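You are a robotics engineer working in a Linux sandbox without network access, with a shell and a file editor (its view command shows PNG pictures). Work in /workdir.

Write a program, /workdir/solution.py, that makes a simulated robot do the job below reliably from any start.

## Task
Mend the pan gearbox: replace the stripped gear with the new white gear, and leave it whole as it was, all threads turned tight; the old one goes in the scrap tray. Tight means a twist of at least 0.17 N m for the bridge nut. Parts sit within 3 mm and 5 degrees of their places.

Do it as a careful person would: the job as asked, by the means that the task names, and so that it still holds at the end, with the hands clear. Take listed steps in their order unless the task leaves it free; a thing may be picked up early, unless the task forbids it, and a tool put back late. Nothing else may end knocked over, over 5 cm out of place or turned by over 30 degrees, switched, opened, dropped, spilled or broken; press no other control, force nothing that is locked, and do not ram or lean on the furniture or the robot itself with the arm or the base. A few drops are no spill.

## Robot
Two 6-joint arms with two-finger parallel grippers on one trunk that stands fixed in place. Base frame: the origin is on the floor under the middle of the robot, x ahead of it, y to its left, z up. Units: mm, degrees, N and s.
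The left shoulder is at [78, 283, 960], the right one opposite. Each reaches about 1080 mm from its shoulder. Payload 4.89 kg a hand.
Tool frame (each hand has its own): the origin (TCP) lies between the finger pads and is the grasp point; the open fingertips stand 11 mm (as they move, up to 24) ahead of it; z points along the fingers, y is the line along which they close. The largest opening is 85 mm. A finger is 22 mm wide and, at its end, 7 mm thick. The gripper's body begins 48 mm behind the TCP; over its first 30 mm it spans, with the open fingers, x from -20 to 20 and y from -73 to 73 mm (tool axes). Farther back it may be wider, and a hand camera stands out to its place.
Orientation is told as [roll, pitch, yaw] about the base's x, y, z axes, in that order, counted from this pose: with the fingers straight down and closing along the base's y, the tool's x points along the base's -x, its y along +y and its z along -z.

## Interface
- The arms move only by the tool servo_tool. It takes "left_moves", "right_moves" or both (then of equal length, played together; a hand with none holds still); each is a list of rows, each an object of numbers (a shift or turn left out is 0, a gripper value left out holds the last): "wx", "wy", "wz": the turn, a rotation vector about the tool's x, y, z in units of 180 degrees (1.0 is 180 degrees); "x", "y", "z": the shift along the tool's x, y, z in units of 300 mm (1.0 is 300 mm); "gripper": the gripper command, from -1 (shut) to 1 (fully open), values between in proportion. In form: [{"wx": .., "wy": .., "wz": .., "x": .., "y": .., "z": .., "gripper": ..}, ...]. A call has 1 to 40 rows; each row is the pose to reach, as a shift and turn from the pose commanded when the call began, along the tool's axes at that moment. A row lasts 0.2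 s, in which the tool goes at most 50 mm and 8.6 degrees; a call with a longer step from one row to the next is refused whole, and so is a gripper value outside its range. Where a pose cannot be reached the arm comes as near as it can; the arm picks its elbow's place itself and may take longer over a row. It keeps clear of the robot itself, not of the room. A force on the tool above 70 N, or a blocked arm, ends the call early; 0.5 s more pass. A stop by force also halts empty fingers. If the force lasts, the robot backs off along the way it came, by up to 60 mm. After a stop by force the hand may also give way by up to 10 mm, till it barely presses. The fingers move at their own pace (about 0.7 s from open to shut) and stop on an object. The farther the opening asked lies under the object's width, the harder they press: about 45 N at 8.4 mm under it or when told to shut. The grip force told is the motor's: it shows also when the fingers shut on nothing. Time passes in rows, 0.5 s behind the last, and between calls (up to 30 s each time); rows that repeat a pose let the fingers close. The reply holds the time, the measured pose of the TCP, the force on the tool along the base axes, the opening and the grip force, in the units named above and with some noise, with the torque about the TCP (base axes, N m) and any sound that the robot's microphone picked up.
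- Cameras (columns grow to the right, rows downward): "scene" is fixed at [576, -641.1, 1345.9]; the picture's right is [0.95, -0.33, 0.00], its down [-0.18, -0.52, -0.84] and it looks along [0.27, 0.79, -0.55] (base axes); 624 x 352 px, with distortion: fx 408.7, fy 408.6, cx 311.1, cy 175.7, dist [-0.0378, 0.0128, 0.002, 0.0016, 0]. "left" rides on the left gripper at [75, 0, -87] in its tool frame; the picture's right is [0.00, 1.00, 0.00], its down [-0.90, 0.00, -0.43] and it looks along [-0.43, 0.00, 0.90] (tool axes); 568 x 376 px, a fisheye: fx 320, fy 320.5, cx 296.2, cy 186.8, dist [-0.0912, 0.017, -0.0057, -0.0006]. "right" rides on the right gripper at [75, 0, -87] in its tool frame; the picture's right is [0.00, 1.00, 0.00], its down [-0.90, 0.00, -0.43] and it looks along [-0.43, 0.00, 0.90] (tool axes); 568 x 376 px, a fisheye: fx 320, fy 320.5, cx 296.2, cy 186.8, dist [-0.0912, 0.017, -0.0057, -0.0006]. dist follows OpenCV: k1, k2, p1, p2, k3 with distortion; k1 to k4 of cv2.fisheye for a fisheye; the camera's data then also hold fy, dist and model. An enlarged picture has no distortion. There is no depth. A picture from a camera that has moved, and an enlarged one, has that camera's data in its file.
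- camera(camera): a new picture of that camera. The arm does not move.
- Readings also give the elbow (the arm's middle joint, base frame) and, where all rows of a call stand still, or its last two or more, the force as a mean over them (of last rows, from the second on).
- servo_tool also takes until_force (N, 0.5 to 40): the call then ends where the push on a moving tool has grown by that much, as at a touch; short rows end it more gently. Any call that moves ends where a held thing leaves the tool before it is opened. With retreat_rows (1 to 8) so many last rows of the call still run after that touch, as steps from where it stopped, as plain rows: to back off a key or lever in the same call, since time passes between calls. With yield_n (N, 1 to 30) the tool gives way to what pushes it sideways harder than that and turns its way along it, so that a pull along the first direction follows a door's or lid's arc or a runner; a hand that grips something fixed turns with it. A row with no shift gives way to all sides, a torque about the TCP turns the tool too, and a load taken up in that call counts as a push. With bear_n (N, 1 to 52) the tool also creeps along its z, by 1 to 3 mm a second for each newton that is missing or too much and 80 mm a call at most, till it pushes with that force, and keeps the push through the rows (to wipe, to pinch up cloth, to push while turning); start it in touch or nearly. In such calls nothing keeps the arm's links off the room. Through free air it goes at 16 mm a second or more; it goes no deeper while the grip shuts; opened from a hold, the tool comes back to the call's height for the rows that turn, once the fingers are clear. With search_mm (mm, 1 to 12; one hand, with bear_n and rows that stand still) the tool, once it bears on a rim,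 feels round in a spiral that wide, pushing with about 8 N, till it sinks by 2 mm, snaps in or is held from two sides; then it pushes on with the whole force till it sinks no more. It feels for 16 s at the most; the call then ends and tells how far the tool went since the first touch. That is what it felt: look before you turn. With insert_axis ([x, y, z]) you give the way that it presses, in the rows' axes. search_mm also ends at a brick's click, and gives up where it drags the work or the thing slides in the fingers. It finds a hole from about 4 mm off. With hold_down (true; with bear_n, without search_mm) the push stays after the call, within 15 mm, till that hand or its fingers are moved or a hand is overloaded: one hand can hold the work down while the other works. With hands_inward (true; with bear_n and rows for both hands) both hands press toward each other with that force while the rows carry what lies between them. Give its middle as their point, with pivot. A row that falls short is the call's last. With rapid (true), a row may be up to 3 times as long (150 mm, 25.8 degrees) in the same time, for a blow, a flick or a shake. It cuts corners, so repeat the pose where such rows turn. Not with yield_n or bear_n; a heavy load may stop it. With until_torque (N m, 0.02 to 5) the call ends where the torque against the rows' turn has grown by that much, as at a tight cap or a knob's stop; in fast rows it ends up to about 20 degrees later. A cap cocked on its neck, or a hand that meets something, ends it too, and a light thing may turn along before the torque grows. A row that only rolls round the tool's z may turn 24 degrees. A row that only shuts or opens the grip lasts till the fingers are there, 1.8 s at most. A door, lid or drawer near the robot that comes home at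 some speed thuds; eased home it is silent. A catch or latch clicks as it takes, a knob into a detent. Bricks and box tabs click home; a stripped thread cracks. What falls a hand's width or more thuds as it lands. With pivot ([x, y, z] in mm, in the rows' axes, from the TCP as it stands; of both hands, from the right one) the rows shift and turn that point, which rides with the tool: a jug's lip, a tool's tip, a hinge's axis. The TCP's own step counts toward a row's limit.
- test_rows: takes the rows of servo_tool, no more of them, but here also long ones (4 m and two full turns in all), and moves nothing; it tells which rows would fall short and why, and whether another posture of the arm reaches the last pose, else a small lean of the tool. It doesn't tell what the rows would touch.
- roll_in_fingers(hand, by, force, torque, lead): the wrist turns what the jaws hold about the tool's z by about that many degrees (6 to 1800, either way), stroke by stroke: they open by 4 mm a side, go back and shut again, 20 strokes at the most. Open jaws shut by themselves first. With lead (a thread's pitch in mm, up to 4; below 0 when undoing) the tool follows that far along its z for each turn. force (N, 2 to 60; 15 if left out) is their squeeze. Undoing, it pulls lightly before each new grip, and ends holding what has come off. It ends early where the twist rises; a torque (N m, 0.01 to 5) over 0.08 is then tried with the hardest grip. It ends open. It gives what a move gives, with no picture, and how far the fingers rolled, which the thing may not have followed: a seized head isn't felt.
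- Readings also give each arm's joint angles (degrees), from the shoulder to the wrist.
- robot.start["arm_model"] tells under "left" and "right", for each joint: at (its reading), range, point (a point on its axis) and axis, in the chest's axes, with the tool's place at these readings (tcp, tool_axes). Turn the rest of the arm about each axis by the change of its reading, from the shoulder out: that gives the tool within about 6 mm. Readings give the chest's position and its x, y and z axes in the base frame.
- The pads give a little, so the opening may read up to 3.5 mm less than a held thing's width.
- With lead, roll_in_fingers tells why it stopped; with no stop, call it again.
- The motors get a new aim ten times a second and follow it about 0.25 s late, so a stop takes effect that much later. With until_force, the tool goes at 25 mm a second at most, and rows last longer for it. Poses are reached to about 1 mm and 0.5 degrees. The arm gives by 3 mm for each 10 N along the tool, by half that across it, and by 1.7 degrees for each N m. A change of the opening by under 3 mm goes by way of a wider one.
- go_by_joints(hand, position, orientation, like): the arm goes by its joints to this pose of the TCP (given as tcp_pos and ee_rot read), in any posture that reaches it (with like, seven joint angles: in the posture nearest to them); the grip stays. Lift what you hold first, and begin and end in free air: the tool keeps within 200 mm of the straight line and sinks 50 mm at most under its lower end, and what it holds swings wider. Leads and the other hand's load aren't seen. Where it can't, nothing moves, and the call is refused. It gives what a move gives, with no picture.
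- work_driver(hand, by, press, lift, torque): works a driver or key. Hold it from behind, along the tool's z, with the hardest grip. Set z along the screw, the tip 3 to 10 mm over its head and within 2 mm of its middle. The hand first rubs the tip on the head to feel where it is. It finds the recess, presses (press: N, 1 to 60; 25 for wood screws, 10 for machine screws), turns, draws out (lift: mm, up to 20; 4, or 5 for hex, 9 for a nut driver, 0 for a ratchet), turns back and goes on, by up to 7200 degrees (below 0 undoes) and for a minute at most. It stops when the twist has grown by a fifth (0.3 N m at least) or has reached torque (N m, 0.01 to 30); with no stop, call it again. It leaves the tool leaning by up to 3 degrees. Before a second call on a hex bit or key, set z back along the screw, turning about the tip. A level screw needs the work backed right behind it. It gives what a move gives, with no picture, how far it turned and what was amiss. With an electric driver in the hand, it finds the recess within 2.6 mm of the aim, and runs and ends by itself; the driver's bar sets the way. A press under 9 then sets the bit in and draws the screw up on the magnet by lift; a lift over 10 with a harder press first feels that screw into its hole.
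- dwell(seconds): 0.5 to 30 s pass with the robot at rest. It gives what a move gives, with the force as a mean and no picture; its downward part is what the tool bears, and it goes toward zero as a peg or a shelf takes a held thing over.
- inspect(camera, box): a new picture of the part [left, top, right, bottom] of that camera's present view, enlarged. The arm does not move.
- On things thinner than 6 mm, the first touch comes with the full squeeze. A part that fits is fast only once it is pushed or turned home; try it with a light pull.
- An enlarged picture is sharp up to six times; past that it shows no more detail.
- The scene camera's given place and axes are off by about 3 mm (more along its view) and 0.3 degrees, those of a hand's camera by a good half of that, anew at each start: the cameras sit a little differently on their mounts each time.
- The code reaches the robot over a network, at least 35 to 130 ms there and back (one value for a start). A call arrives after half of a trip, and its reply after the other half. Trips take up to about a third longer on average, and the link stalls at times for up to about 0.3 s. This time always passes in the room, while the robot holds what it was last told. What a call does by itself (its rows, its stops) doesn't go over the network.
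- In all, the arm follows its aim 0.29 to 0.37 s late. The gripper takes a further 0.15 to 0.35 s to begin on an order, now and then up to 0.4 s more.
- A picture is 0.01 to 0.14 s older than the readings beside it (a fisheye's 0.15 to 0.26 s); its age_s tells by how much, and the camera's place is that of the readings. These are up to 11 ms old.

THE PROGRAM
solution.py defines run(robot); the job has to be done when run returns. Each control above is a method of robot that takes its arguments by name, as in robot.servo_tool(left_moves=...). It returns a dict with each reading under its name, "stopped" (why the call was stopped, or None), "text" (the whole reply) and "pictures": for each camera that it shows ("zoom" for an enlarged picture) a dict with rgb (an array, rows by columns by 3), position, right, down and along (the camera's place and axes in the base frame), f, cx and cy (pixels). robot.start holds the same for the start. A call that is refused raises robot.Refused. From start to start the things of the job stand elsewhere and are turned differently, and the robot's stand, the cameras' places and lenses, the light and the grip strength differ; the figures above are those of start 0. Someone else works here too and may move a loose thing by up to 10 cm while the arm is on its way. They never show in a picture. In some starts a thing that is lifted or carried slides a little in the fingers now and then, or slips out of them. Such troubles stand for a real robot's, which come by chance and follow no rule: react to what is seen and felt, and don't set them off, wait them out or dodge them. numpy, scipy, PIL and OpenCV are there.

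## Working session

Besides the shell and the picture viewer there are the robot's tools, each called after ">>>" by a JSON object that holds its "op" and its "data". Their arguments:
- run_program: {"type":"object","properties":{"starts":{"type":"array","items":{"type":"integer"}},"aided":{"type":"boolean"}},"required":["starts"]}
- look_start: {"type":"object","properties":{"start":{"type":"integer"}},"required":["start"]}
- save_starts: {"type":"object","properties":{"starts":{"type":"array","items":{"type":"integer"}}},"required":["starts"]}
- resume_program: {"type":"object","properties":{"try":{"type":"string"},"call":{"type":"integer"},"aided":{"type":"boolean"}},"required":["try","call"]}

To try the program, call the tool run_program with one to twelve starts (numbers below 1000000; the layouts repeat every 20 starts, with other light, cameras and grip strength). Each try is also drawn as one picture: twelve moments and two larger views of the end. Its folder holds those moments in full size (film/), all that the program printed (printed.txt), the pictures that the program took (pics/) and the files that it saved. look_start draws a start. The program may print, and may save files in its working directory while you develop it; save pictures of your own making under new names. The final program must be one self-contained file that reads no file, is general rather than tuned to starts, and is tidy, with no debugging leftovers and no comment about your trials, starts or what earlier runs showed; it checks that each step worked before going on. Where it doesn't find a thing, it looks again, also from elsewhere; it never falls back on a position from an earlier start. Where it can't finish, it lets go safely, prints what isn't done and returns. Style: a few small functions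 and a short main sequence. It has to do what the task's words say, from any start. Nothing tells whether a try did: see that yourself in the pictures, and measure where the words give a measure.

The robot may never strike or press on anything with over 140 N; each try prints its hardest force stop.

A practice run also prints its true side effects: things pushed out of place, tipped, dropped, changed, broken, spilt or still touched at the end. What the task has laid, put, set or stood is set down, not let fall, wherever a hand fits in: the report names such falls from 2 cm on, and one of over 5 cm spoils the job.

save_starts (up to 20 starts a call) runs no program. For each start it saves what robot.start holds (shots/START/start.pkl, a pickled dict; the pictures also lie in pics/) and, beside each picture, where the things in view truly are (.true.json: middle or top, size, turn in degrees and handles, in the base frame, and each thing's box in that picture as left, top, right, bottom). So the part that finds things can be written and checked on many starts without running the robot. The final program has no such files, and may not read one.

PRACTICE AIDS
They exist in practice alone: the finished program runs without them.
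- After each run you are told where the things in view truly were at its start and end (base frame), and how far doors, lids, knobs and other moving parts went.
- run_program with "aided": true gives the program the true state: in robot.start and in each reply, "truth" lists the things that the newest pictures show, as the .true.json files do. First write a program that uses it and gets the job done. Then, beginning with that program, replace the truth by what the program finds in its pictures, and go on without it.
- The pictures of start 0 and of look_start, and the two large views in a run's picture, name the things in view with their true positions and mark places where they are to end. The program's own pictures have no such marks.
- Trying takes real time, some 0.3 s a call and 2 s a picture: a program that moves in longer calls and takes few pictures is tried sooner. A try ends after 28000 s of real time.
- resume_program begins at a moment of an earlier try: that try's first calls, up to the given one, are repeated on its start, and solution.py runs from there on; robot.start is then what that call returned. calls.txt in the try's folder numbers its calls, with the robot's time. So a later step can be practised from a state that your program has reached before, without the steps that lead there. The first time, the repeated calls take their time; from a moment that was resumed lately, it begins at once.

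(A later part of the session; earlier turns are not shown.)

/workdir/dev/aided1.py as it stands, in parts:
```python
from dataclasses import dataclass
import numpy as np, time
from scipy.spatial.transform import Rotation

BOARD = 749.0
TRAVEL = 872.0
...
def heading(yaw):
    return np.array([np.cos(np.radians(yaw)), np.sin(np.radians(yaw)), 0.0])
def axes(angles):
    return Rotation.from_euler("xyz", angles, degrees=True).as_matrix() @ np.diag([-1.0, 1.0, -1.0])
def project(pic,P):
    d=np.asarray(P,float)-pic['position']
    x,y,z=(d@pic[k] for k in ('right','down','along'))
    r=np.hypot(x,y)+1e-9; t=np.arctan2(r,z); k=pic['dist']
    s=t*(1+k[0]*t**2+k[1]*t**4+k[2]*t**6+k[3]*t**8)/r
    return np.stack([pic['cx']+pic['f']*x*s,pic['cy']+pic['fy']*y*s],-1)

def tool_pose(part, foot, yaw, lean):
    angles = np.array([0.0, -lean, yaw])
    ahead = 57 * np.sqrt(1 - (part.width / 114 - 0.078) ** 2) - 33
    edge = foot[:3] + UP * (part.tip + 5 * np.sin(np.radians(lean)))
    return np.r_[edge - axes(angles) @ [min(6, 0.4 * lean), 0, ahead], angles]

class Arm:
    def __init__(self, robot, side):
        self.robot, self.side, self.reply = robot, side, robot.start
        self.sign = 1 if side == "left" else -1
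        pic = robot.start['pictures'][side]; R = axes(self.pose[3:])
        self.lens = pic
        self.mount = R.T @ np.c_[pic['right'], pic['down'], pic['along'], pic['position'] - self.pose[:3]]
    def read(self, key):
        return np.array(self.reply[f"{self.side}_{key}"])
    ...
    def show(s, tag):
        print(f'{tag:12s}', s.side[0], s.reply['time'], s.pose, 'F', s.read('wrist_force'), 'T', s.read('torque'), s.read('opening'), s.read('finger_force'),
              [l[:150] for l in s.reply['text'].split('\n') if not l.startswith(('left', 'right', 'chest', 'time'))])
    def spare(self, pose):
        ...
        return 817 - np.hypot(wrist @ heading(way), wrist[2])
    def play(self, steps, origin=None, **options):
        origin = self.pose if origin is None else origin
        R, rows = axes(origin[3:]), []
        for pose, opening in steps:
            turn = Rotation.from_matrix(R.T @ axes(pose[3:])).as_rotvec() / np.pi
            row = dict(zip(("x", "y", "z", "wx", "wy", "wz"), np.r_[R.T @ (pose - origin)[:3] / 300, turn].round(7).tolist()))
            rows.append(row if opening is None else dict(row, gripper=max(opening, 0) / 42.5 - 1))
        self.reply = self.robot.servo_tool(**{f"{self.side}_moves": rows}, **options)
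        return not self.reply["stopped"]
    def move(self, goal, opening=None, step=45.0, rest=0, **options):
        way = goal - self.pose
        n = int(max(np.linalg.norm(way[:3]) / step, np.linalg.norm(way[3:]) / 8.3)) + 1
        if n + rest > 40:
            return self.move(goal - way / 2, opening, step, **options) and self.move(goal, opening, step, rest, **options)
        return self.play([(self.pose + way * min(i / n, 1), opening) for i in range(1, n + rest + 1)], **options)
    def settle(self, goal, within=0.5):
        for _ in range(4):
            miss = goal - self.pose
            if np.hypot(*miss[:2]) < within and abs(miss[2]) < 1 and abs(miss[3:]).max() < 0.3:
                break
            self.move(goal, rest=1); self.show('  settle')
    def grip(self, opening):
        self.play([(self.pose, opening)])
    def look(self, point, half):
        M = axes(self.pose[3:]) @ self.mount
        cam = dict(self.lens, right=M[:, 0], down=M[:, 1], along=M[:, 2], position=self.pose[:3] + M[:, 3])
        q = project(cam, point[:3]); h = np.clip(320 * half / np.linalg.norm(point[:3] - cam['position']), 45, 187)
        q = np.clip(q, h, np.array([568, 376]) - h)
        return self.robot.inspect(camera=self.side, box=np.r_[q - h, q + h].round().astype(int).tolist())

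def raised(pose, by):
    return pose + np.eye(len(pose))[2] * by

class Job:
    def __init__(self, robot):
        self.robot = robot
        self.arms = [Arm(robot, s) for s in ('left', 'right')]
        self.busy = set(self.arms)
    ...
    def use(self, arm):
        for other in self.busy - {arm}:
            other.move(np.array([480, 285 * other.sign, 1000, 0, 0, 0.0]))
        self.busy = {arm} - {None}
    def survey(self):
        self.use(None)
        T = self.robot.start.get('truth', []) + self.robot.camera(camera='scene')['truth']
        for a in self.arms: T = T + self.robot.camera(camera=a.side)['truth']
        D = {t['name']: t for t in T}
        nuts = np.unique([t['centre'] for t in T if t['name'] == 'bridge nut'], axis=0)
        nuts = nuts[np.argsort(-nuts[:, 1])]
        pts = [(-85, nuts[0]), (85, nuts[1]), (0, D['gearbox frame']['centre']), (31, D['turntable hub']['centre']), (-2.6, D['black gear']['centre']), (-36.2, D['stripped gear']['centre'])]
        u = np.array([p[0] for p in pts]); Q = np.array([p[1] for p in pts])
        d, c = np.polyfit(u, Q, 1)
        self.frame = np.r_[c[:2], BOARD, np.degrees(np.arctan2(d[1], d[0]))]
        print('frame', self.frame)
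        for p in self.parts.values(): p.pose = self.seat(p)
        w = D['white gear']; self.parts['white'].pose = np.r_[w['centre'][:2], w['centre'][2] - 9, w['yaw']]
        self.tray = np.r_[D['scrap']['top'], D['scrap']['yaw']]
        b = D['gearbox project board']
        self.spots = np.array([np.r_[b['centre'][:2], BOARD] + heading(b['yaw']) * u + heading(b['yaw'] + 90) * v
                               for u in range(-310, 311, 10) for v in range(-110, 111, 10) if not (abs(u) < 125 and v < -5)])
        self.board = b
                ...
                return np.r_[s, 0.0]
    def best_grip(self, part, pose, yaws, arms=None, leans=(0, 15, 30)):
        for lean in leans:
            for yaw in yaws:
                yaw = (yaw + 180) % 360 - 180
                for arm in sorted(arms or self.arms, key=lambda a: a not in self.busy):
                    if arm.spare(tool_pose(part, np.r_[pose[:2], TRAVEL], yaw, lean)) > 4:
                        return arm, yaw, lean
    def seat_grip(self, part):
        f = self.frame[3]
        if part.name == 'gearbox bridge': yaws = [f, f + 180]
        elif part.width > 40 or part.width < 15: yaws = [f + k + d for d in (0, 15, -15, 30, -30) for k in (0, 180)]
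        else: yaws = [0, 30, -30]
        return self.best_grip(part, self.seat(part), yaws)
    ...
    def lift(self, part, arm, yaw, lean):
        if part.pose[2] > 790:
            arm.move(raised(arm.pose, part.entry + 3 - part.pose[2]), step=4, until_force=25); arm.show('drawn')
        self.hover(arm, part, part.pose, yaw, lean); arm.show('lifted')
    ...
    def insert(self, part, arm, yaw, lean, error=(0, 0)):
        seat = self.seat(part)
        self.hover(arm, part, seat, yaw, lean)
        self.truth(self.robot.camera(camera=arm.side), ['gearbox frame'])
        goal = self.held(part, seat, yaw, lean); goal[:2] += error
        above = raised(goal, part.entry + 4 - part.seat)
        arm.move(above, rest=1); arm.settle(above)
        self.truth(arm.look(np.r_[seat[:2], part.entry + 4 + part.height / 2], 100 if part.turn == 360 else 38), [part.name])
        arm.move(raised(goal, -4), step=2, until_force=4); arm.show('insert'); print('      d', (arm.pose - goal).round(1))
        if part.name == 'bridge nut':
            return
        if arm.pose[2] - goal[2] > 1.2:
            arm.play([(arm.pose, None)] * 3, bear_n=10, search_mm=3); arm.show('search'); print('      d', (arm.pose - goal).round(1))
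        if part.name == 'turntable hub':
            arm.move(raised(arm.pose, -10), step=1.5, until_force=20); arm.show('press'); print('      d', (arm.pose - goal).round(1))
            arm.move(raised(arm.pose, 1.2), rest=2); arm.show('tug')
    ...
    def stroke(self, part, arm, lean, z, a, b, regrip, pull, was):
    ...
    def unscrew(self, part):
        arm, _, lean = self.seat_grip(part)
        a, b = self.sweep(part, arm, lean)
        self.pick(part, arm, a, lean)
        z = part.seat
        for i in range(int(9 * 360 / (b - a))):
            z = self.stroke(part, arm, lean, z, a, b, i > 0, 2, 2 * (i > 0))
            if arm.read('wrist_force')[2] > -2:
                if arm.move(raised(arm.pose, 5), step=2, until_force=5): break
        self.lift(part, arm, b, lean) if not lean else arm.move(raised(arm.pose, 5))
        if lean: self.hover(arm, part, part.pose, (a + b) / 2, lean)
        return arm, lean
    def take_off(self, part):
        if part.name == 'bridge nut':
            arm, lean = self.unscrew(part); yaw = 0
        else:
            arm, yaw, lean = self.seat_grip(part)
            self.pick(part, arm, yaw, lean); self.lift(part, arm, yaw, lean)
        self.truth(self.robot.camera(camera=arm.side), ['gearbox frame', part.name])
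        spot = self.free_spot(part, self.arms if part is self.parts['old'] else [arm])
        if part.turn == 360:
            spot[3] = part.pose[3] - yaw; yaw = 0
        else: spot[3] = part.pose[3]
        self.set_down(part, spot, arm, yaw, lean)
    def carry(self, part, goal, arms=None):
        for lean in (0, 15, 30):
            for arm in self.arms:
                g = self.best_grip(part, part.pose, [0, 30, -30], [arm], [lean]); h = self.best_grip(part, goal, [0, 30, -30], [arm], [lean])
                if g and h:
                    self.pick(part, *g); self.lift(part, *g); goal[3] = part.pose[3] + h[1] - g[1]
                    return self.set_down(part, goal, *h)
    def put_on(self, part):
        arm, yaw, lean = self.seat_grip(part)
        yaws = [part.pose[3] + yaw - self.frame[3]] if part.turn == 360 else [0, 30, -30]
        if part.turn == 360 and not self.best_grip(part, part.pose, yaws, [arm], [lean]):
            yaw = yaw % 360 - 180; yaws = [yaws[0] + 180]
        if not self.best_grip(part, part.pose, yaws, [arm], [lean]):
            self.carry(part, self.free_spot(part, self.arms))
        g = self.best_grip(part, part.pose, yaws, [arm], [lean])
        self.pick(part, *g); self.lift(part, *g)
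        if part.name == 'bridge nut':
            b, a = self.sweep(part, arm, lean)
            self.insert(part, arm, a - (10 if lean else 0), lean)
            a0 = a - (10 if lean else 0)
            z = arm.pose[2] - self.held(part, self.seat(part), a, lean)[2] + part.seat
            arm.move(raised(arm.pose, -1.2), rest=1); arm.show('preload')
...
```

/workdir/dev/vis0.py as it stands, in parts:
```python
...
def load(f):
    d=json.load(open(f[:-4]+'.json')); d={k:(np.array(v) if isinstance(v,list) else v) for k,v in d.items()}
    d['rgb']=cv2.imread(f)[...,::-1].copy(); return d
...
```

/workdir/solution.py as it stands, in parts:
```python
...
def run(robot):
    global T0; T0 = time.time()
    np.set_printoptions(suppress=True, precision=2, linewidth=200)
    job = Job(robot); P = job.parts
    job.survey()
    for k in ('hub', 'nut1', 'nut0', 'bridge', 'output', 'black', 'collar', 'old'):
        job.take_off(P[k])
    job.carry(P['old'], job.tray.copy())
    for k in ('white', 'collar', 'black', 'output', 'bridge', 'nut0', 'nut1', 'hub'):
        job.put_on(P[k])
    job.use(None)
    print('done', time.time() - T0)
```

View /tmp/m.png

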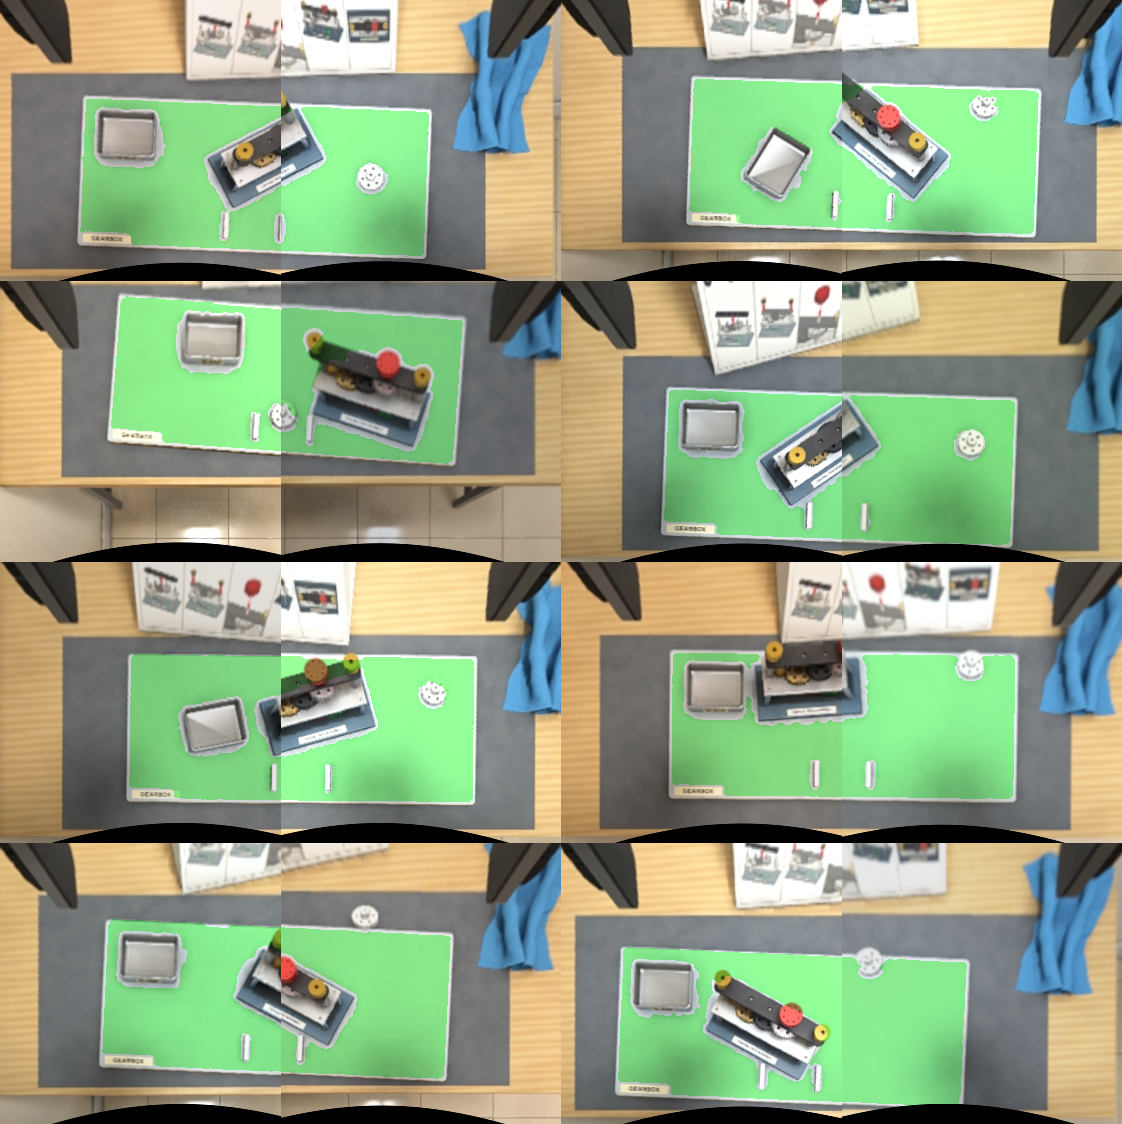

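```bash
cd /workdir; python3 - <<'E'
s=open('dev/aided1.py').read()
s=s.replace("import numpy as np, time\n","import numpy as np, time, cv2\nfrom scipy import ndimage as ni\n")
s=s.replace("        self.lens = pic\n","        self.lens = pic\n        self.aim, self.doubt = self.pose, np.zeros(6)\n")
a=s.index("    def play(self"); b=s.index("    def look(self")
s=s[:a]+'''    def play(self, steps, origin=None, **options):
        if origin is not None:
            steps = [(p - origin + self.aim, o) for p, o in steps]
        R, rows = axes(self.aim[3:]), []
        for pose, opening in steps:
            turn = Rotation.from_matrix(R.T @ axes(pose[3:])).as_rotvec() / np.pi
            row = dict(zip(("x", "y", "z", "wx", "wy", "wz"), np.r_[R.T @ (pose - self.aim)[:3] / 300, turn].round(7).tolist()))
            rows.append(row if opening is None else dict(row, gripper=max(opening, 0) / 42.5 - 1))
        self.reply = self.robot.servo_tool(**{f"{self.side}_moves": rows}, **options)
        if 'bear_n' in options:
            self.aim, self.doubt = self.pose, np.ones(6)
        elif self.reply["stopped"]:
            line = np.array([self.aim] + [pose for pose, _ in steps])
            line = np.concatenate(np.linspace(line[:-1], line[1:], 100))
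            self.doubt[np.ptp(line, axis=0) > 0.5] = 1
            self.aim = line[np.linalg.norm(line - self.pose, axis=1).argmin()]
        else:
            self.aim = steps[-1][0].copy()
        return not self.reply["stopped"]
    def move(self, goal, opening=None, step=45.0, rest=0, **options):
        way = goal - self.aim
        n = int(max(np.linalg.norm(way[:3]) / step, np.linalg.norm(way[3:]) / 8.3)) + 1
        if n + rest > 40:
            return self.move(goal - way / 2, opening, step, **options) and self.move(goal, opening, step, rest, **options)
        return self.play([(self.aim + way * min(i / n, 1), opening) for i in range(1, n + rest + 1)], **options)
    def settle(self, goal, within=0.6):
        for _ in range(4):
            self.aim += (self.pose - self.aim) * self.doubt / (1 + self.doubt)
            self.doubt /= 1 + self.doubt
            miss = goal - self.pose
            print('      miss', miss.round(1))
            if np.hypot(*miss[:2]) < within and abs(miss[2]) < 1 and abs(miss[3:]).max() < 0.3:
                break
            self.move(goal, rest=1)
    def grip(self, opening):
        self.play([(self.aim, opening)])
'''+s[b:]
s=s.replace("raised(arm.pose,","raised(arm.aim,").replace("[(arm.pose, None)]","[(arm.aim, None)]")
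s=s.replace("s.pose, 'F'","s.pose, (s.pose - s.aim)[:3].round(1), 'F'")
s=s.replace("""        self.use(None)
        T = self.robot.start.get('truth', []) + self.robot.camera(camera='scene')['truth']
        for a in self.arms: T = T + self.robot.camera(camera=a.side)['truth']
""","""        T = self.robot.start.get('truth', []); free = False
        G = np.stack(np.meshgrid(np.arange(580, 1141, 2.), np.arange(-560, 561, 2.), BOARD, indexing='ij'), -1)[:, :, 0]
        for a in self.arms:
            a.move(np.array([700, 200 * a.sign, 1100, 0, -10, 0.]), rest=2)
            r = self.robot.camera(camera=a.side); T = T + r['truth']; pic = r['pictures'][a.side]
            im = cv2.remap(pic['rgb'], project(pic, G).astype(np.float32), None, cv2.INTER_LINEAR)
            L = np.log(cv2.GaussianBlur(im.astype(np.float32), (0, 0), 1.0) + 10)
            g = np.hypot(*np.gradient(L, axis=(0, 1))).max(-1)
            lab, n = ni.label(ni.binary_opening(g < 0.02, iterations=2))
            free = free | (lab == 1 + np.argmax(ni.sum(im[..., 2].astype(float) ** 3, lab, range(1, n + 1))))
        self.free, self.G = free, G
""")
a=s.index("        b = D['gearbox project board']"); b=s.index("    def best_grip")
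s=s[:a]+'''        self.rest = None
        self.rest = self.free_spot(self.parts['bridge'], self.seat_grip(self.parts['bridge'])[:1])
    def free_spot(self, part, arms, lean=0):
        G = self.G
        def off(pose, half):
            d = (G - pose[:3]) * [1, 1, 0]; h = heading(pose[3])
            return np.linalg.norm(d - np.clip(d @ h, -half, half)[..., None] * h, axis=-1)
        room = np.minimum(ni.distance_transform_edt(self.free) * 2 + 4, off(self.frame, 85) - 50)
        for o in self.parts.values():
            pose = self.rest if o.turn == 360 and o.pose[2] > 780 else o.pose
            if o is not part and pose[2] < 780:
                room = np.minimum(room, off(pose, 85 * (o.turn == 360)) - o.width / 2)
        ok = (room > part.width / 2 + 22) & (off(self.frame, 85) > 110)
        ok[1::2] = ok[:, 1::2] = False
        S = G[ok]
        for lean in (0, 15, 30):
          for s in S[np.argsort(np.linalg.norm(S - part.pose[:3], axis=1))]:
            if all(a.spare(tool_pose(part, np.r_[s[:2], TRAVEL], 0, lean * (a is not arms[0]))) > 10 for a in arms):
                for yaw in (90, 0, 45, -45) if part.turn == 360 else ():
                    i, j = ((s + np.arange(-90, 91, 15)[:, None] * heading(yaw) - G[0, 0])[:, :2] / 2).T
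                    if ni.map_coordinates(room, [i, j], order=0).min() > 25:
                        return np.r_[s, yaw]
                if part.turn != 360:
                    return np.r_[s, 0.0]
'''+s[b:]
s=s.replace("""        spot = self.free_spot(part, self.arms if part is self.parts['old'] else [arm])
        if part.turn == 360:
            spot[3] = part.pose[3] - yaw; yaw = 0
        else: spot[3] = part.pose[3]
""","""        spot = self.free_spot(part, [arm] + self.arms if part is self.parts['old'] else [arm]) if part.turn != 360 else self.rest.copy()
        if part.turn == 360:
            spot[3], yaw = part.pose[3] + spot[3] - yaw, spot[3]
        else: spot[3] = part.pose[3] - yaw; yaw = 0
        print('spot', spot)
""")
s=s.replace("self.carry(part, self.free_spot(part, self.arms))","self.carry(part, self.free_spot(part, [arm] + self.arms))")
s=s.replace("z = self.stroke(part, arm, lean, z, a, b, i > 0, 2, 2 * (i > 0))\n            if arm.read('wrist_force')[2] > -2:\n                if arm.move(raised(arm.aim, 5), step=2, until_force=5): break",
"z = self.stroke(part, arm, lean, z, a, b, i > 0, 0, 0)\n            if z > part.seat + 5.7:\n                back = arm.aim.copy()\n                free = arm.move(raised(arm.aim, 6), step=1, until_force=4); arm.show('pull')\n                if free: break\n                arm.move(back)")
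open('dev/aided2.py','w').write(s)
E
cat > dev/mock.py <<'E'
import sys,pickle,json,glob,numpy as np,runpy
sys.path.insert(0,'/workdir/dev')
from vis0 import load
from scipy.spatial.transform import Rotation as Rot
D=np.diag([-1.,1,-1])
class Mock:
    class Refused(Exception): pass
    def __init__(s,n):
        s.n=n; s.start=pickle.load(open(f'shots/{n}/start.pkl','rb'))
        s.T=[t for c in('left','right','scene') for t in json.load(open(f'shots/{n}/pics/000_{c}.true.json'))['things']]
        s.start['truth']=s.T; s.r=dict(s.start); s.calls=0
    def camera(s,camera):
        return dict(truth=s.T,pictures={camera:load(sorted(glob.glob(f'runs/006_start{s.n}/pics/*_{camera}.png'))[1])})
    def inspect(s,camera,box):
        assert 0<=box[0]<box[2]<=568 and 0<=box[1]<box[3]<=376,box
        return dict(truth=s.T)
    def servo_tool(s,**k):
        s.r=dict(s.r); s.calls+=1
        for side in('left','right'):
            rows=k.get(side+'_moves')
            if rows:
                assert len(rows)<=40,len(rows)
                R=Rot.from_euler('xyz',s.r[side+'_ee_rot'],degrees=True).as_matrix()@D
                d0,w0=np.zeros(3),Rot.identity()
                for r in rows:
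                    d=np.array([r[c] for c in 'xyz'])*300; w=Rot.from_rotvec([r['w'+c]*np.pi for c in 'xyz'])
                    v=(w0.inv()*w).as_rotvec(degrees=True)
                    assert np.linalg.norm(d-d0)<=50 and np.linalg.norm(v)<=(24 if np.hypot(*v[:2])<.01 else 8.6),(d-d0,v)
                    assert abs(r.get('gripper',0))<=1
                    d0,w0=d,w
                s.r[side+'_tcp_pos']=list(s.r[side+'_tcp_pos']+R@d); s.r[side+'_ee_rot']=list(Rot.from_matrix(R@w.as_matrix()@D).as_euler('xyz',degrees=True))
                s.r['time']+=0.8+0.2*len(rows)
        return s.r
if __name__=='__main__':
    import io,contextlib
    for n in [0,2,4,6,11,12,13,14]:
        m=Mock(n); o=io.StringIO()
        try:
            with contextlib.redirect_stdout(o): runpy.run_path(sys.argv[1])['run'](m)
        except Exception: 
            import traceback; traceback.print_exc(-2)
        print(n,m.calls,round(m.r['time']),' '.join(l.split()[2][:3]+':'+l.split(']')[1].split()[0][0]+l.split(']')[1].split()[2] for l in o.getvalue().split('\n') if l.startswith('==')))
E
python3 dev/mock.py dev/aided2.py
```

```text
0 316 868 tur:l0 bri:r0 bri:r0 gea:r0 out:r0 bla:r0 spa:r0 str:r0 str:l15 whi:l15 whi:l0 spa:l0 bla:l0 out:r0 out:l0 gea:l0 bri:l0 bri:r0 tur:r0
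2 111 355 tur:r0 bri:r0 bri:r15 gea:r0 out:r0 bla:r0 spa:r0 str:r0
4 9 16 tur:r0
6 318 864 tur:l0 bri:r0 bri:r0 gea:r0 out:r0 bla:r0 spa:r0 str:r0 str:l0 whi:r0 whi:l0 spa:l0 bla:l0 out:r0 out:l0 gea:l0 bri:l0 bri:r0 tur:r0
11 304 838 tur:r0 bri:r0 bri:r0 gea:r0 out:r0 bla:r0 spa:r0 str:r0 str:l0 whi:r0 whi:l0 spa:l0 bla:r0 out:r0 gea:r0 bri:r0 bri:r0 tur:r0
12 313 894 tur:l15 bri:l15 bri:l0 gea:l0 out:l15 bla:l0 spa:l0 str:l0 str:l0 whi:r0 whi:l0 spa:l0 bla:l0 out:l15 gea:l0 bri:l0 bri:l15 tur:l15
13 102 274 tur:l0 bri:l0 bri:l0 gea:l0 out:l0 bla:l0 spa:l0 str:l0
14 301 869 tur:l0 bri:l0 bri:l0 gea:l0 out:l0 bla:l0 spa:l0 str:l0 str:l0 whi:l15 whi:l0 spa:l0 bla:l0 out:l0 gea:l0 bri:l0 bri:l0 tur:l0Traceback (most recent call last):
  File "dev/aided2.py", line 342, in run
    job.take_off(P[k])
    ~~~~~~~~~~~~^^^^^^
  File "dev/aided2.py", line 286, in take_off
    else: spot[3] = part.pose[3] - yaw; yaw = 0
          ~~~~^^^
TypeError: 'NoneType' object does not support item assignment
Traceback (most recent call last):
  File "dev/aided2.py", line 283, in take_off
    spot = self.free_spot(part, [arm] + self.arms if part is self.parts['old'] else [arm]) if part.turn != 360 else self.rest.copy()
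           ~~~~~~~~~~~~~~^^^^^^^^^^^^^^^^^^^^^^^^^^^^^^^^^^^^^^^^^^^^^^^^^^^^^^^^^^^^^^^^^
  File "dev/aided2.py", line 169, in free_spot
    if o is not part and pose[2] < 780:
                         ~~~~^^^
TypeError: 'NoneType' object is not subscriptable
Traceback (most recent call last):
  File "dev/aided2.py", line 342, in run
    job.take_off(P[k])
    ~~~~~~~~~~~~^^^^^^
  File "dev/aided2.py", line 286, in take_off
    else: spot[3] = part.pose[3] - yaw; yaw = 0
          ~~~~^^^
TypeError: 'NoneType' object does not support item assignment
```

```bash
cd /workdir; sed 's/    global T0; T0 = time.time()/    global T0; T0 = time.time(); import sys; sys.stdout = open("log.txt", "w", buffering=1)/' dev/aided2.py > solution.py
```

```text
(no output)
```

>>> {"op": "run_program", "data": {"starts": [0,6,11,12,14,26,31,34], "aided": true}}

```text
start 0: the program crashed; ended at 351 s after 171 calls; force stops 0; side effects: gb stripped is still touched; picture: runs/008_start0/film.png
truly, at the start (base frame, mm): gearbox frame middle [824.0, 29.0, 800.0], turned -62.0 degrees; white gear middle [786.0, -183.0, 758.0], turned -17.0 degrees; black gear middle [822.0, 31.0, 824.0], turned -62.0 degrees; output gear middle [838.0, 1.0, 838.0], turned -62.0 degrees; gearbox bridge middle [824.0, 29.0, 842.0], turned -62.0 degrees; bridge nut middle [784.0, 104.0, 851.0], turned -62.0 degrees; bridge nut middle [863.0, -47.0, 851.0], turned -62.0 degrees; turntable hub middle [838.0, 1.0, 853.0], turned -62.0 degrees; stripped gear middle [807.0, 61.0, 815.0], turned -62.0 degrees; scrap top [865.0, 303.0, 753.0], turned -92.0 degrees
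truly, at the end (base frame, mm): gearbox frame middle [824.0, 29.0, 800.0], turned -62.0 degrees; white gear middle [786.0, -183.0, 758.0], turned -17.0 degrees; spacer collar middle [693.0, 39.0, 756.0], turned 0.0 degrees; black gear middle [678.0, -216.0, 758.0], turned 0.0 degrees; output gear middle [853.0, -213.0, 763.0], turned 0.0 degrees; gearbox bridge middle [734.0, -104.0, 751.0], turned 90.0 degrees; bridge nut middle [692.0, 163.0, 756.0], turned 12.0 degrees; bridge nut middle [877.0, -157.0, 756.0], turned 168.0 degrees; turntable hub middle [895.0, 128.0, 757.0], turned -62.0 degrees; stripped gear middle [807.0, 61.0, 880.0], turned -62.0 degrees; scrap top [865.0, 303.0, 753.0], turned -92.0 degrees; gearbox project board middle [790.0, 51.0, 748.0], turned -92.0 degrees; scrap tray middle [865.0, 303.0, 759.0], turned -92.0 degrees; leaflet middle [1090.0, -18.0, 873.0], turned -88.0 degrees
Traceback (most recent call last):
  File "solution.py", line 342, in run
    job.take_off(P[k])
    ~~~~~~~~~~~~^^^^^^
  File "solution.py", line 286, in take_off
    else: spot[3] = part.pose[3] - yaw; yaw = 0
          ~~~~^^^
TypeError: 'NoneType' object does not support item assignment

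start 6: the program ran to its end; ended at 1108 s after 515 calls; force stops 0; side effects: none; picture: runs/008_start6/film.png
truly, at the start (base frame, mm): gearbox frame middle [799.0, 47.0, 800.0], turned -56.0 degrees; white gear middle [818.0, -253.0, 758.0], turned 69.0 degrees; black gear middle [797.0, 49.0, 824.0], turned -56.0 degrees; output gear middle [817.0, 21.0, 838.0], turned -56.0 degrees; gearbox bridge middle [799.0, 47.0, 842.0], turned -56.0 degrees; bridge nut middle [751.0, 117.0, 851.0], turned -56.0 degrees; bridge nut middle [847.0, -24.0, 851.0], turned -56.0 degrees; turntable hub middle [817.0, 21.0, 853.0], turned -56.0 degrees; stripped gear middle [778.0, 77.0, 815.0], turned -56.0 degrees; scrap top [848.0, 260.0, 753.0], turned -92.0 degrees; scrap tray middle [848.0, 260.0, 759.0], turned -92.0 degrees
truly, at the end (base frame, mm): gearbox frame middle [798.0, 47.0, 800.0], turned -56.0 degrees; white gear middle [796.0, 71.0, 829.0], turned 13.0 degrees; spacer collar middle [778.0, 77.0, 813.0], turned -70.0 degrees; black gear middle [798.0, 48.0, 846.0], turned -51.0 degrees; output gear middle [822.0, 15.0, 845.0], turned -53.0 degrees; gearbox bridge middle [775.0, -47.0, 751.0], turned -55.0 degrees; bridge nut middle [751.0, 118.0, 851.0], turned 20.0 degrees; bridge nut middle [998.0, 33.0, 747.0], turned -161.0 degrees; turntable hub middle [812.0, 18.0, 858.0], turned -58.0 degrees; stripped gear middle [846.0, 261.0, 762.0], turned 0.0 degrees; scrap top [847.0, 260.0, 753.0], turned -92.0 degrees; scrap tray middle [847.0, 260.0, 759.0], turned -92.0 degrees

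start 11: the program ran to its end; ended at 819 s after 467 calls; force stops 0; side effects: none; picture: runs/008_start11/film.png
truly, at the start (base frame, mm): gearbox frame middle [834.0, -73.0, 800.0], turned -74.0 degrees; white gear middle [879.0, -305.0, 758.0], turned 139.0 degrees; black gear middle [833.0, -70.0, 824.0], turned -74.0 degrees; output gear middle [842.0, -102.0, 838.0], turned -74.0 degrees; gearbox bridge middle [834.0, -73.0, 842.0], turned -74.0 degrees; bridge nut middle [811.0, 9.0, 851.0], turned -74.0 degrees; bridge nut middle [857.0, -154.0, 851.0], turned -74.0 degrees; turntable hub middle [842.0, -102.0, 853.0], turned -74.0 degrees; stripped gear middle [824.0, -37.0, 815.0], turned -74.0 degrees; scrap top [809.0, 133.0, 753.0], turned 101.0 degrees; scrap tray middle [809.0, 133.0, 759.0], turned 101.0 degrees
truly, at the end (base frame, mm): gearbox frame middle [834.0, -72.0, 800.0], turned -74.0 degrees; white gear middle [824.0, -37.0, 815.0], turned 64.0 degrees; spacer collar middle [824.0, -37.0, 831.0], turned -75.0 degrees; black gear middle [833.0, -70.0, 824.0], turned -74.0 degrees; output gear middle [842.0, -102.0, 838.0], turned -75.0 degrees; gearbox bridge middle [834.0, -71.0, 842.0], turned -75.0 degrees; bridge nut middle [811.0, 10.0, 851.0], turned -73.0 degrees; bridge nut middle [857.0, -154.0, 851.0], turned -8.0 degrees; turntable hub middle [842.0, -102.0, 853.0], turned -75.0 degrees; stripped gear middle [810.0, 130.0, 762.0], turned 0.0 degrees; scrap top [809.0, 133.0, 753.0], turned 101.0 degrees; scrap tray middle [809.0, 133.0, 759.0], turned 101.0 degrees

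start 12: the program ran to its end; ended at 1074 s after 471 calls; force stops 0; side effects: none; picture: runs/008_start12/film.png
truly, at the start (base frame, mm): gearbox frame middle [882.0, 69.0, 800.0], turned -86.0 degrees; white gear middle [934.0, -256.0, 758.0], turned 167.0 degrees; black gear middle [882.0, 71.0, 824.0], turned -86.0 degrees; output gear middle [884.0, 38.0, 838.0], turned -86.0 degrees; gearbox bridge middle [882.0, 69.0, 842.0], turned -86.0 degrees; bridge nut middle [876.0, 153.0, 851.0], turned -86.0 degrees; bridge nut middle [888.0, -16.0, 851.0], turned -86.0 degrees; turntable hub middle [884.0, 38.0, 853.0], turned -86.0 degrees; stripped gear middle [879.0, 105.0, 815.0], turned -86.0 degrees; scrap top [881.0, 254.0, 753.0], turned -91.0 degrees; gearbox project board middle [814.0, -1.0, 748.0], turned -91.0 degrees
truly, at the end (base frame, mm): gearbox frame middle [882.0, 69.0, 800.0], turned -86.0 degrees; white gear middle [880.0, 105.0, 815.0], turned 72.0 degrees; spacer collar middle [697.0, 151.0, 756.0], turned 7.0 degrees; black gear middle [882.0, 71.0, 824.0], turned -86.0 degrees; output gear middle [885.0, 38.0, 838.0], turned -85.0 degrees; gearbox bridge middle [882.0, 69.0, 842.0], turned -86.0 degrees; bridge nut middle [876.0, 153.0, 851.0], turned -26.0 degrees; bridge nut middle [889.0, -16.0, 851.0], turned -33.0 degrees; turntable hub middle [885.0, 38.0, 853.0], turned -85.0 degrees; stripped gear middle [879.0, 254.0, 762.0], turned 0.0 degrees; scrap top [881.0, 254.0, 753.0], turned -91.0 degrees

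start 14: the program ran to its end; ended at 1038 s after 484 calls; force stops 0; side effects: none; picture: runs/008_start14/film.png
truly, at the start (base frame, mm): gearbox frame middle [763.0, 155.0, 800.0], turned -118.0 degrees; white gear middle [897.0, -54.0, 758.0], turned -24.0 degrees; black gear middle [765.0, 158.0, 824.0], turned -118.0 degrees; output gear middle [749.0, 128.0, 838.0], turned -118.0 degrees; gearbox bridge middle [763.0, 155.0, 842.0], turned -118.0 degrees; bridge nut middle [804.0, 230.0, 851.0], turned -118.0 degrees; bridge nut middle [723.0, 81.0, 851.0], turned -118.0 degrees; turntable hub middle [749.0, 128.0, 853.0], turned -118.0 degrees; stripped gear middle [781.0, 187.0, 815.0], turned -118.0 degrees; scrap top [846.0, 355.0, 753.0], turned -92.0 degrees; scrap tray middle [846.0, 355.0, 759.0], turned -92.0 degrees
truly, at the end (base frame, mm): gearbox frame middle [764.0, 155.0, 800.0], turned -118.0 degrees; white gear middle [781.0, 187.0, 833.0], turned -114.0 degrees; spacer collar middle [779.0, 185.0, 850.0], turned -120.0 degrees; black gear middle [765.0, 157.0, 839.0], turned -134.0 degrees; output gear middle [826.0, -56.0, 763.0], turned 10.0 degrees; gearbox bridge middle [887.0, 225.0, 760.0], turned -46.0 degrees; bridge nut middle [908.0, 273.0, 756.0], turned 151.0 degrees; bridge nut middle [724.0, 80.0, 851.0], turned -71.0 degrees; turntable hub middle [748.0, 124.0, 835.0], turned -124.0 degrees; stripped gear middle [781.0, 187.0, 815.0], turned -122.0 degrees; scrap top [846.0, 355.0, 753.0], turned -92.0 degrees; gearbox project board middle [771.0, 103.0, 748.0], turned -92.0 degrees; scrap tray middle [846.0, 355.0, 759.0], turned -92.0 degrees

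start 26: the program ran to its end; ended at 942 s after 511 calls; force stops 0; side effects: none; picture: runs/008_start26/film.png
truly, at the start (base frame, mm): gearbox frame middle [799.0, 47.0, 800.0], turned -56.0 degrees; white gear middle [818.0, -253.0, 758.0], turned 69.0 degrees; black gear middle [797.0, 49.0, 824.0], turned -56.0 degrees; output gear middle [817.0, 21.0, 838.0], turned -56.0 degrees; gearbox bridge middle [799.0, 47.0, 842.0], turned -56.0 degrees; bridge nut middle [751.0, 117.0, 851.0], turned -56.0 degrees; bridge nut middle [847.0, -24.0, 851.0], turned -56.0 degrees; turntable hub middle [817.0, 21.0, 853.0], turned -56.0 degrees; stripped gear middle [778.0, 77.0, 815.0], turned -56.0 degrees; scrap top [848.0, 260.0, 753.0], turned -92.0 degrees; scrap tray middle [848.0, 260.0, 759.0], turned -92.0 degrees
truly, at the end (base frame, mm): gearbox frame middle [799.0, 47.0, 800.0], turned -56.0 degrees; white gear middle [778.0, 77.0, 815.0], turned 14.0 degrees; black gear middle [797.0, 49.0, 824.0], turned -56.0 degrees; output gear middle [817.0, 21.0, 838.0], turned -55.0 degrees; gearbox bridge middle [799.0, 47.0, 842.0], turned -56.0 degrees; bridge nut middle [751.0, 117.0, 851.0], turned 146.0 degrees; bridge nut middle [847.0, -23.0, 851.0], turned -67.0 degrees; turntable hub middle [817.0, 21.0, 853.0], turned -55.0 degrees; stripped gear middle [848.0, 261.0, 762.0], turned 0.0 degrees; scrap top [848.0, 260.0, 753.0], turned -92.0 degrees; scrap tray middle [848.0, 260.0, 759.0], turned -92.0 degrees

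start 31: the program crashed; ended at 334 s after 168 calls; force stops 0; side effects: gb stripped is still touched; picture: runs/008_start31/film.png
truly, at the start (base frame, mm): gearbox frame middle [834.0, -73.0, 800.0], turned -74.0 degrees; white gear middle [879.0, -305.0, 758.0], turned 139.0 degrees; black gear middle [833.0, -70.0, 824.0], turned -74.0 degrees; output gear middle [842.0, -102.0, 838.0], turned -74.0 degrees; gearbox bridge middle [834.0, -73.0, 842.0], turned -74.0 degrees; bridge nut middle [811.0, 9.0, 851.0], turned -74.0 degrees; bridge nut middle [857.0, -154.0, 851.0], turned -74.0 degrees; turntable hub middle [842.0, -102.0, 853.0], turned -74.0 degrees; stripped gear middle [824.0, -37.0, 815.0], turned -74.0 degrees; scrap top [809.0, 133.0, 753.0], turned 101.0 degrees; gearbox project board middle [808.0, -41.0, 748.0], turned -91.0 degrees
truly, at the end (base frame, mm): gearbox frame middle [834.0, -72.0, 800.0], turned -74.0 degrees; white gear middle [879.0, -305.0, 758.0], turned 139.0 degrees; spacer collar middle [729.0, 114.0, 756.0], turned 0.0 degrees; black gear middle [765.0, -287.0, 758.0], turned 0.0 degrees; output gear middle [713.0, -235.0, 763.0], turned -1.0 degrees; gearbox bridge middle [753.0, -187.0, 751.0], turned -45.0 degrees; bridge nut middle [722.0, 36.0, 756.0], turned 90.0 degrees; bridge nut middle [916.0, -248.0, 756.0], turned -163.0 degrees; turntable hub middle [712.0, -48.0, 757.0], turned -74.0 degrees; stripped gear middle [825.0, -37.0, 881.0], turned -74.0 degrees; scrap top [809.0, 133.0, 753.0], turned 101.0 degrees; gearbox project board middle [808.0, -41.0, 748.0], turned -91.0 degrees; scrap tray middle [809.0, 133.0, 759.0], turned 101.0 degrees; leaflet middle [1091.0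, 69.0, 873.0], turned -95.0 degrees
Traceback (most recent call last):
  File "solution.py", line 342, in run
    job.take_off(P[k])
    ~~~~~~~~~~~~^^^^^^
  File "solution.py", line 286, in take_off
    else: spot[3] = part.pose[3] - yaw; yaw = 0
          ~~~~^^^
TypeError: 'NoneType' object does not support item assignment

start 34: the program ran to its end; ended at 762 s after 393 calls; force stops 0; side effects: none; picture: runs/008_start34/film.png
truly, at the start (base frame, mm): gearbox frame middle [764.0, 155.0, 800.0], turned -118.0 degrees; white gear middle [897.0, -54.0, 758.0], turned -24.0 degrees; black gear middle [765.0, 157.0, 824.0], turned -118.0 degrees; output gear middle [749.0, 128.0, 838.0], turned -118.0 degrees; gearbox bridge middle [764.0, 155.0, 842.0], turned -118.0 degrees; bridge nut middle [804.0, 230.0, 851.0], turned -118.0 degrees; bridge nut middle [723.0, 80.0, 851.0], turned -118.0 degrees; turntable hub middle [749.0, 128.0, 853.0], turned -118.0 degrees; stripped gear middle [781.0, 187.0, 815.0], turned -118.0 degrees; scrap top [846.0, 354.0, 753.0], turned -92.0 degrees
truly, at the end (base frame, mm): gearbox frame middle [764.0, 155.0, 800.0], turned -118.0 degrees; white gear middle [781.0, 187.0, 815.0], turned -115.0 degrees; black gear middle [765.0, 157.0, 824.0], turned -118.0 degrees; output gear middle [662.0, 22.0, 763.0], turned -86.0 degrees; gearbox bridge middle [764.0, 155.0, 842.0], turned -118.0 degrees; bridge nut middle [804.0, 230.0, 851.0], turned -53.0 degrees; bridge nut middle [723.0, 80.0, 851.0], turned -89.0 degrees; turntable hub middle [749.0, 128.0, 852.0], turned -124.0 degrees; stripped gear middle [833.0, 137.0, 764.0], turned 1.0 degrees; scrap top [846.0, 354.0, 753.0],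 turned -92.0 degrees; gearbox project board middle [771.0, 102.0, 748.0], turned -92.0 degrees; scrap tray middle [846.0, 354.0, 759.0], turned -92.0 degrees
```

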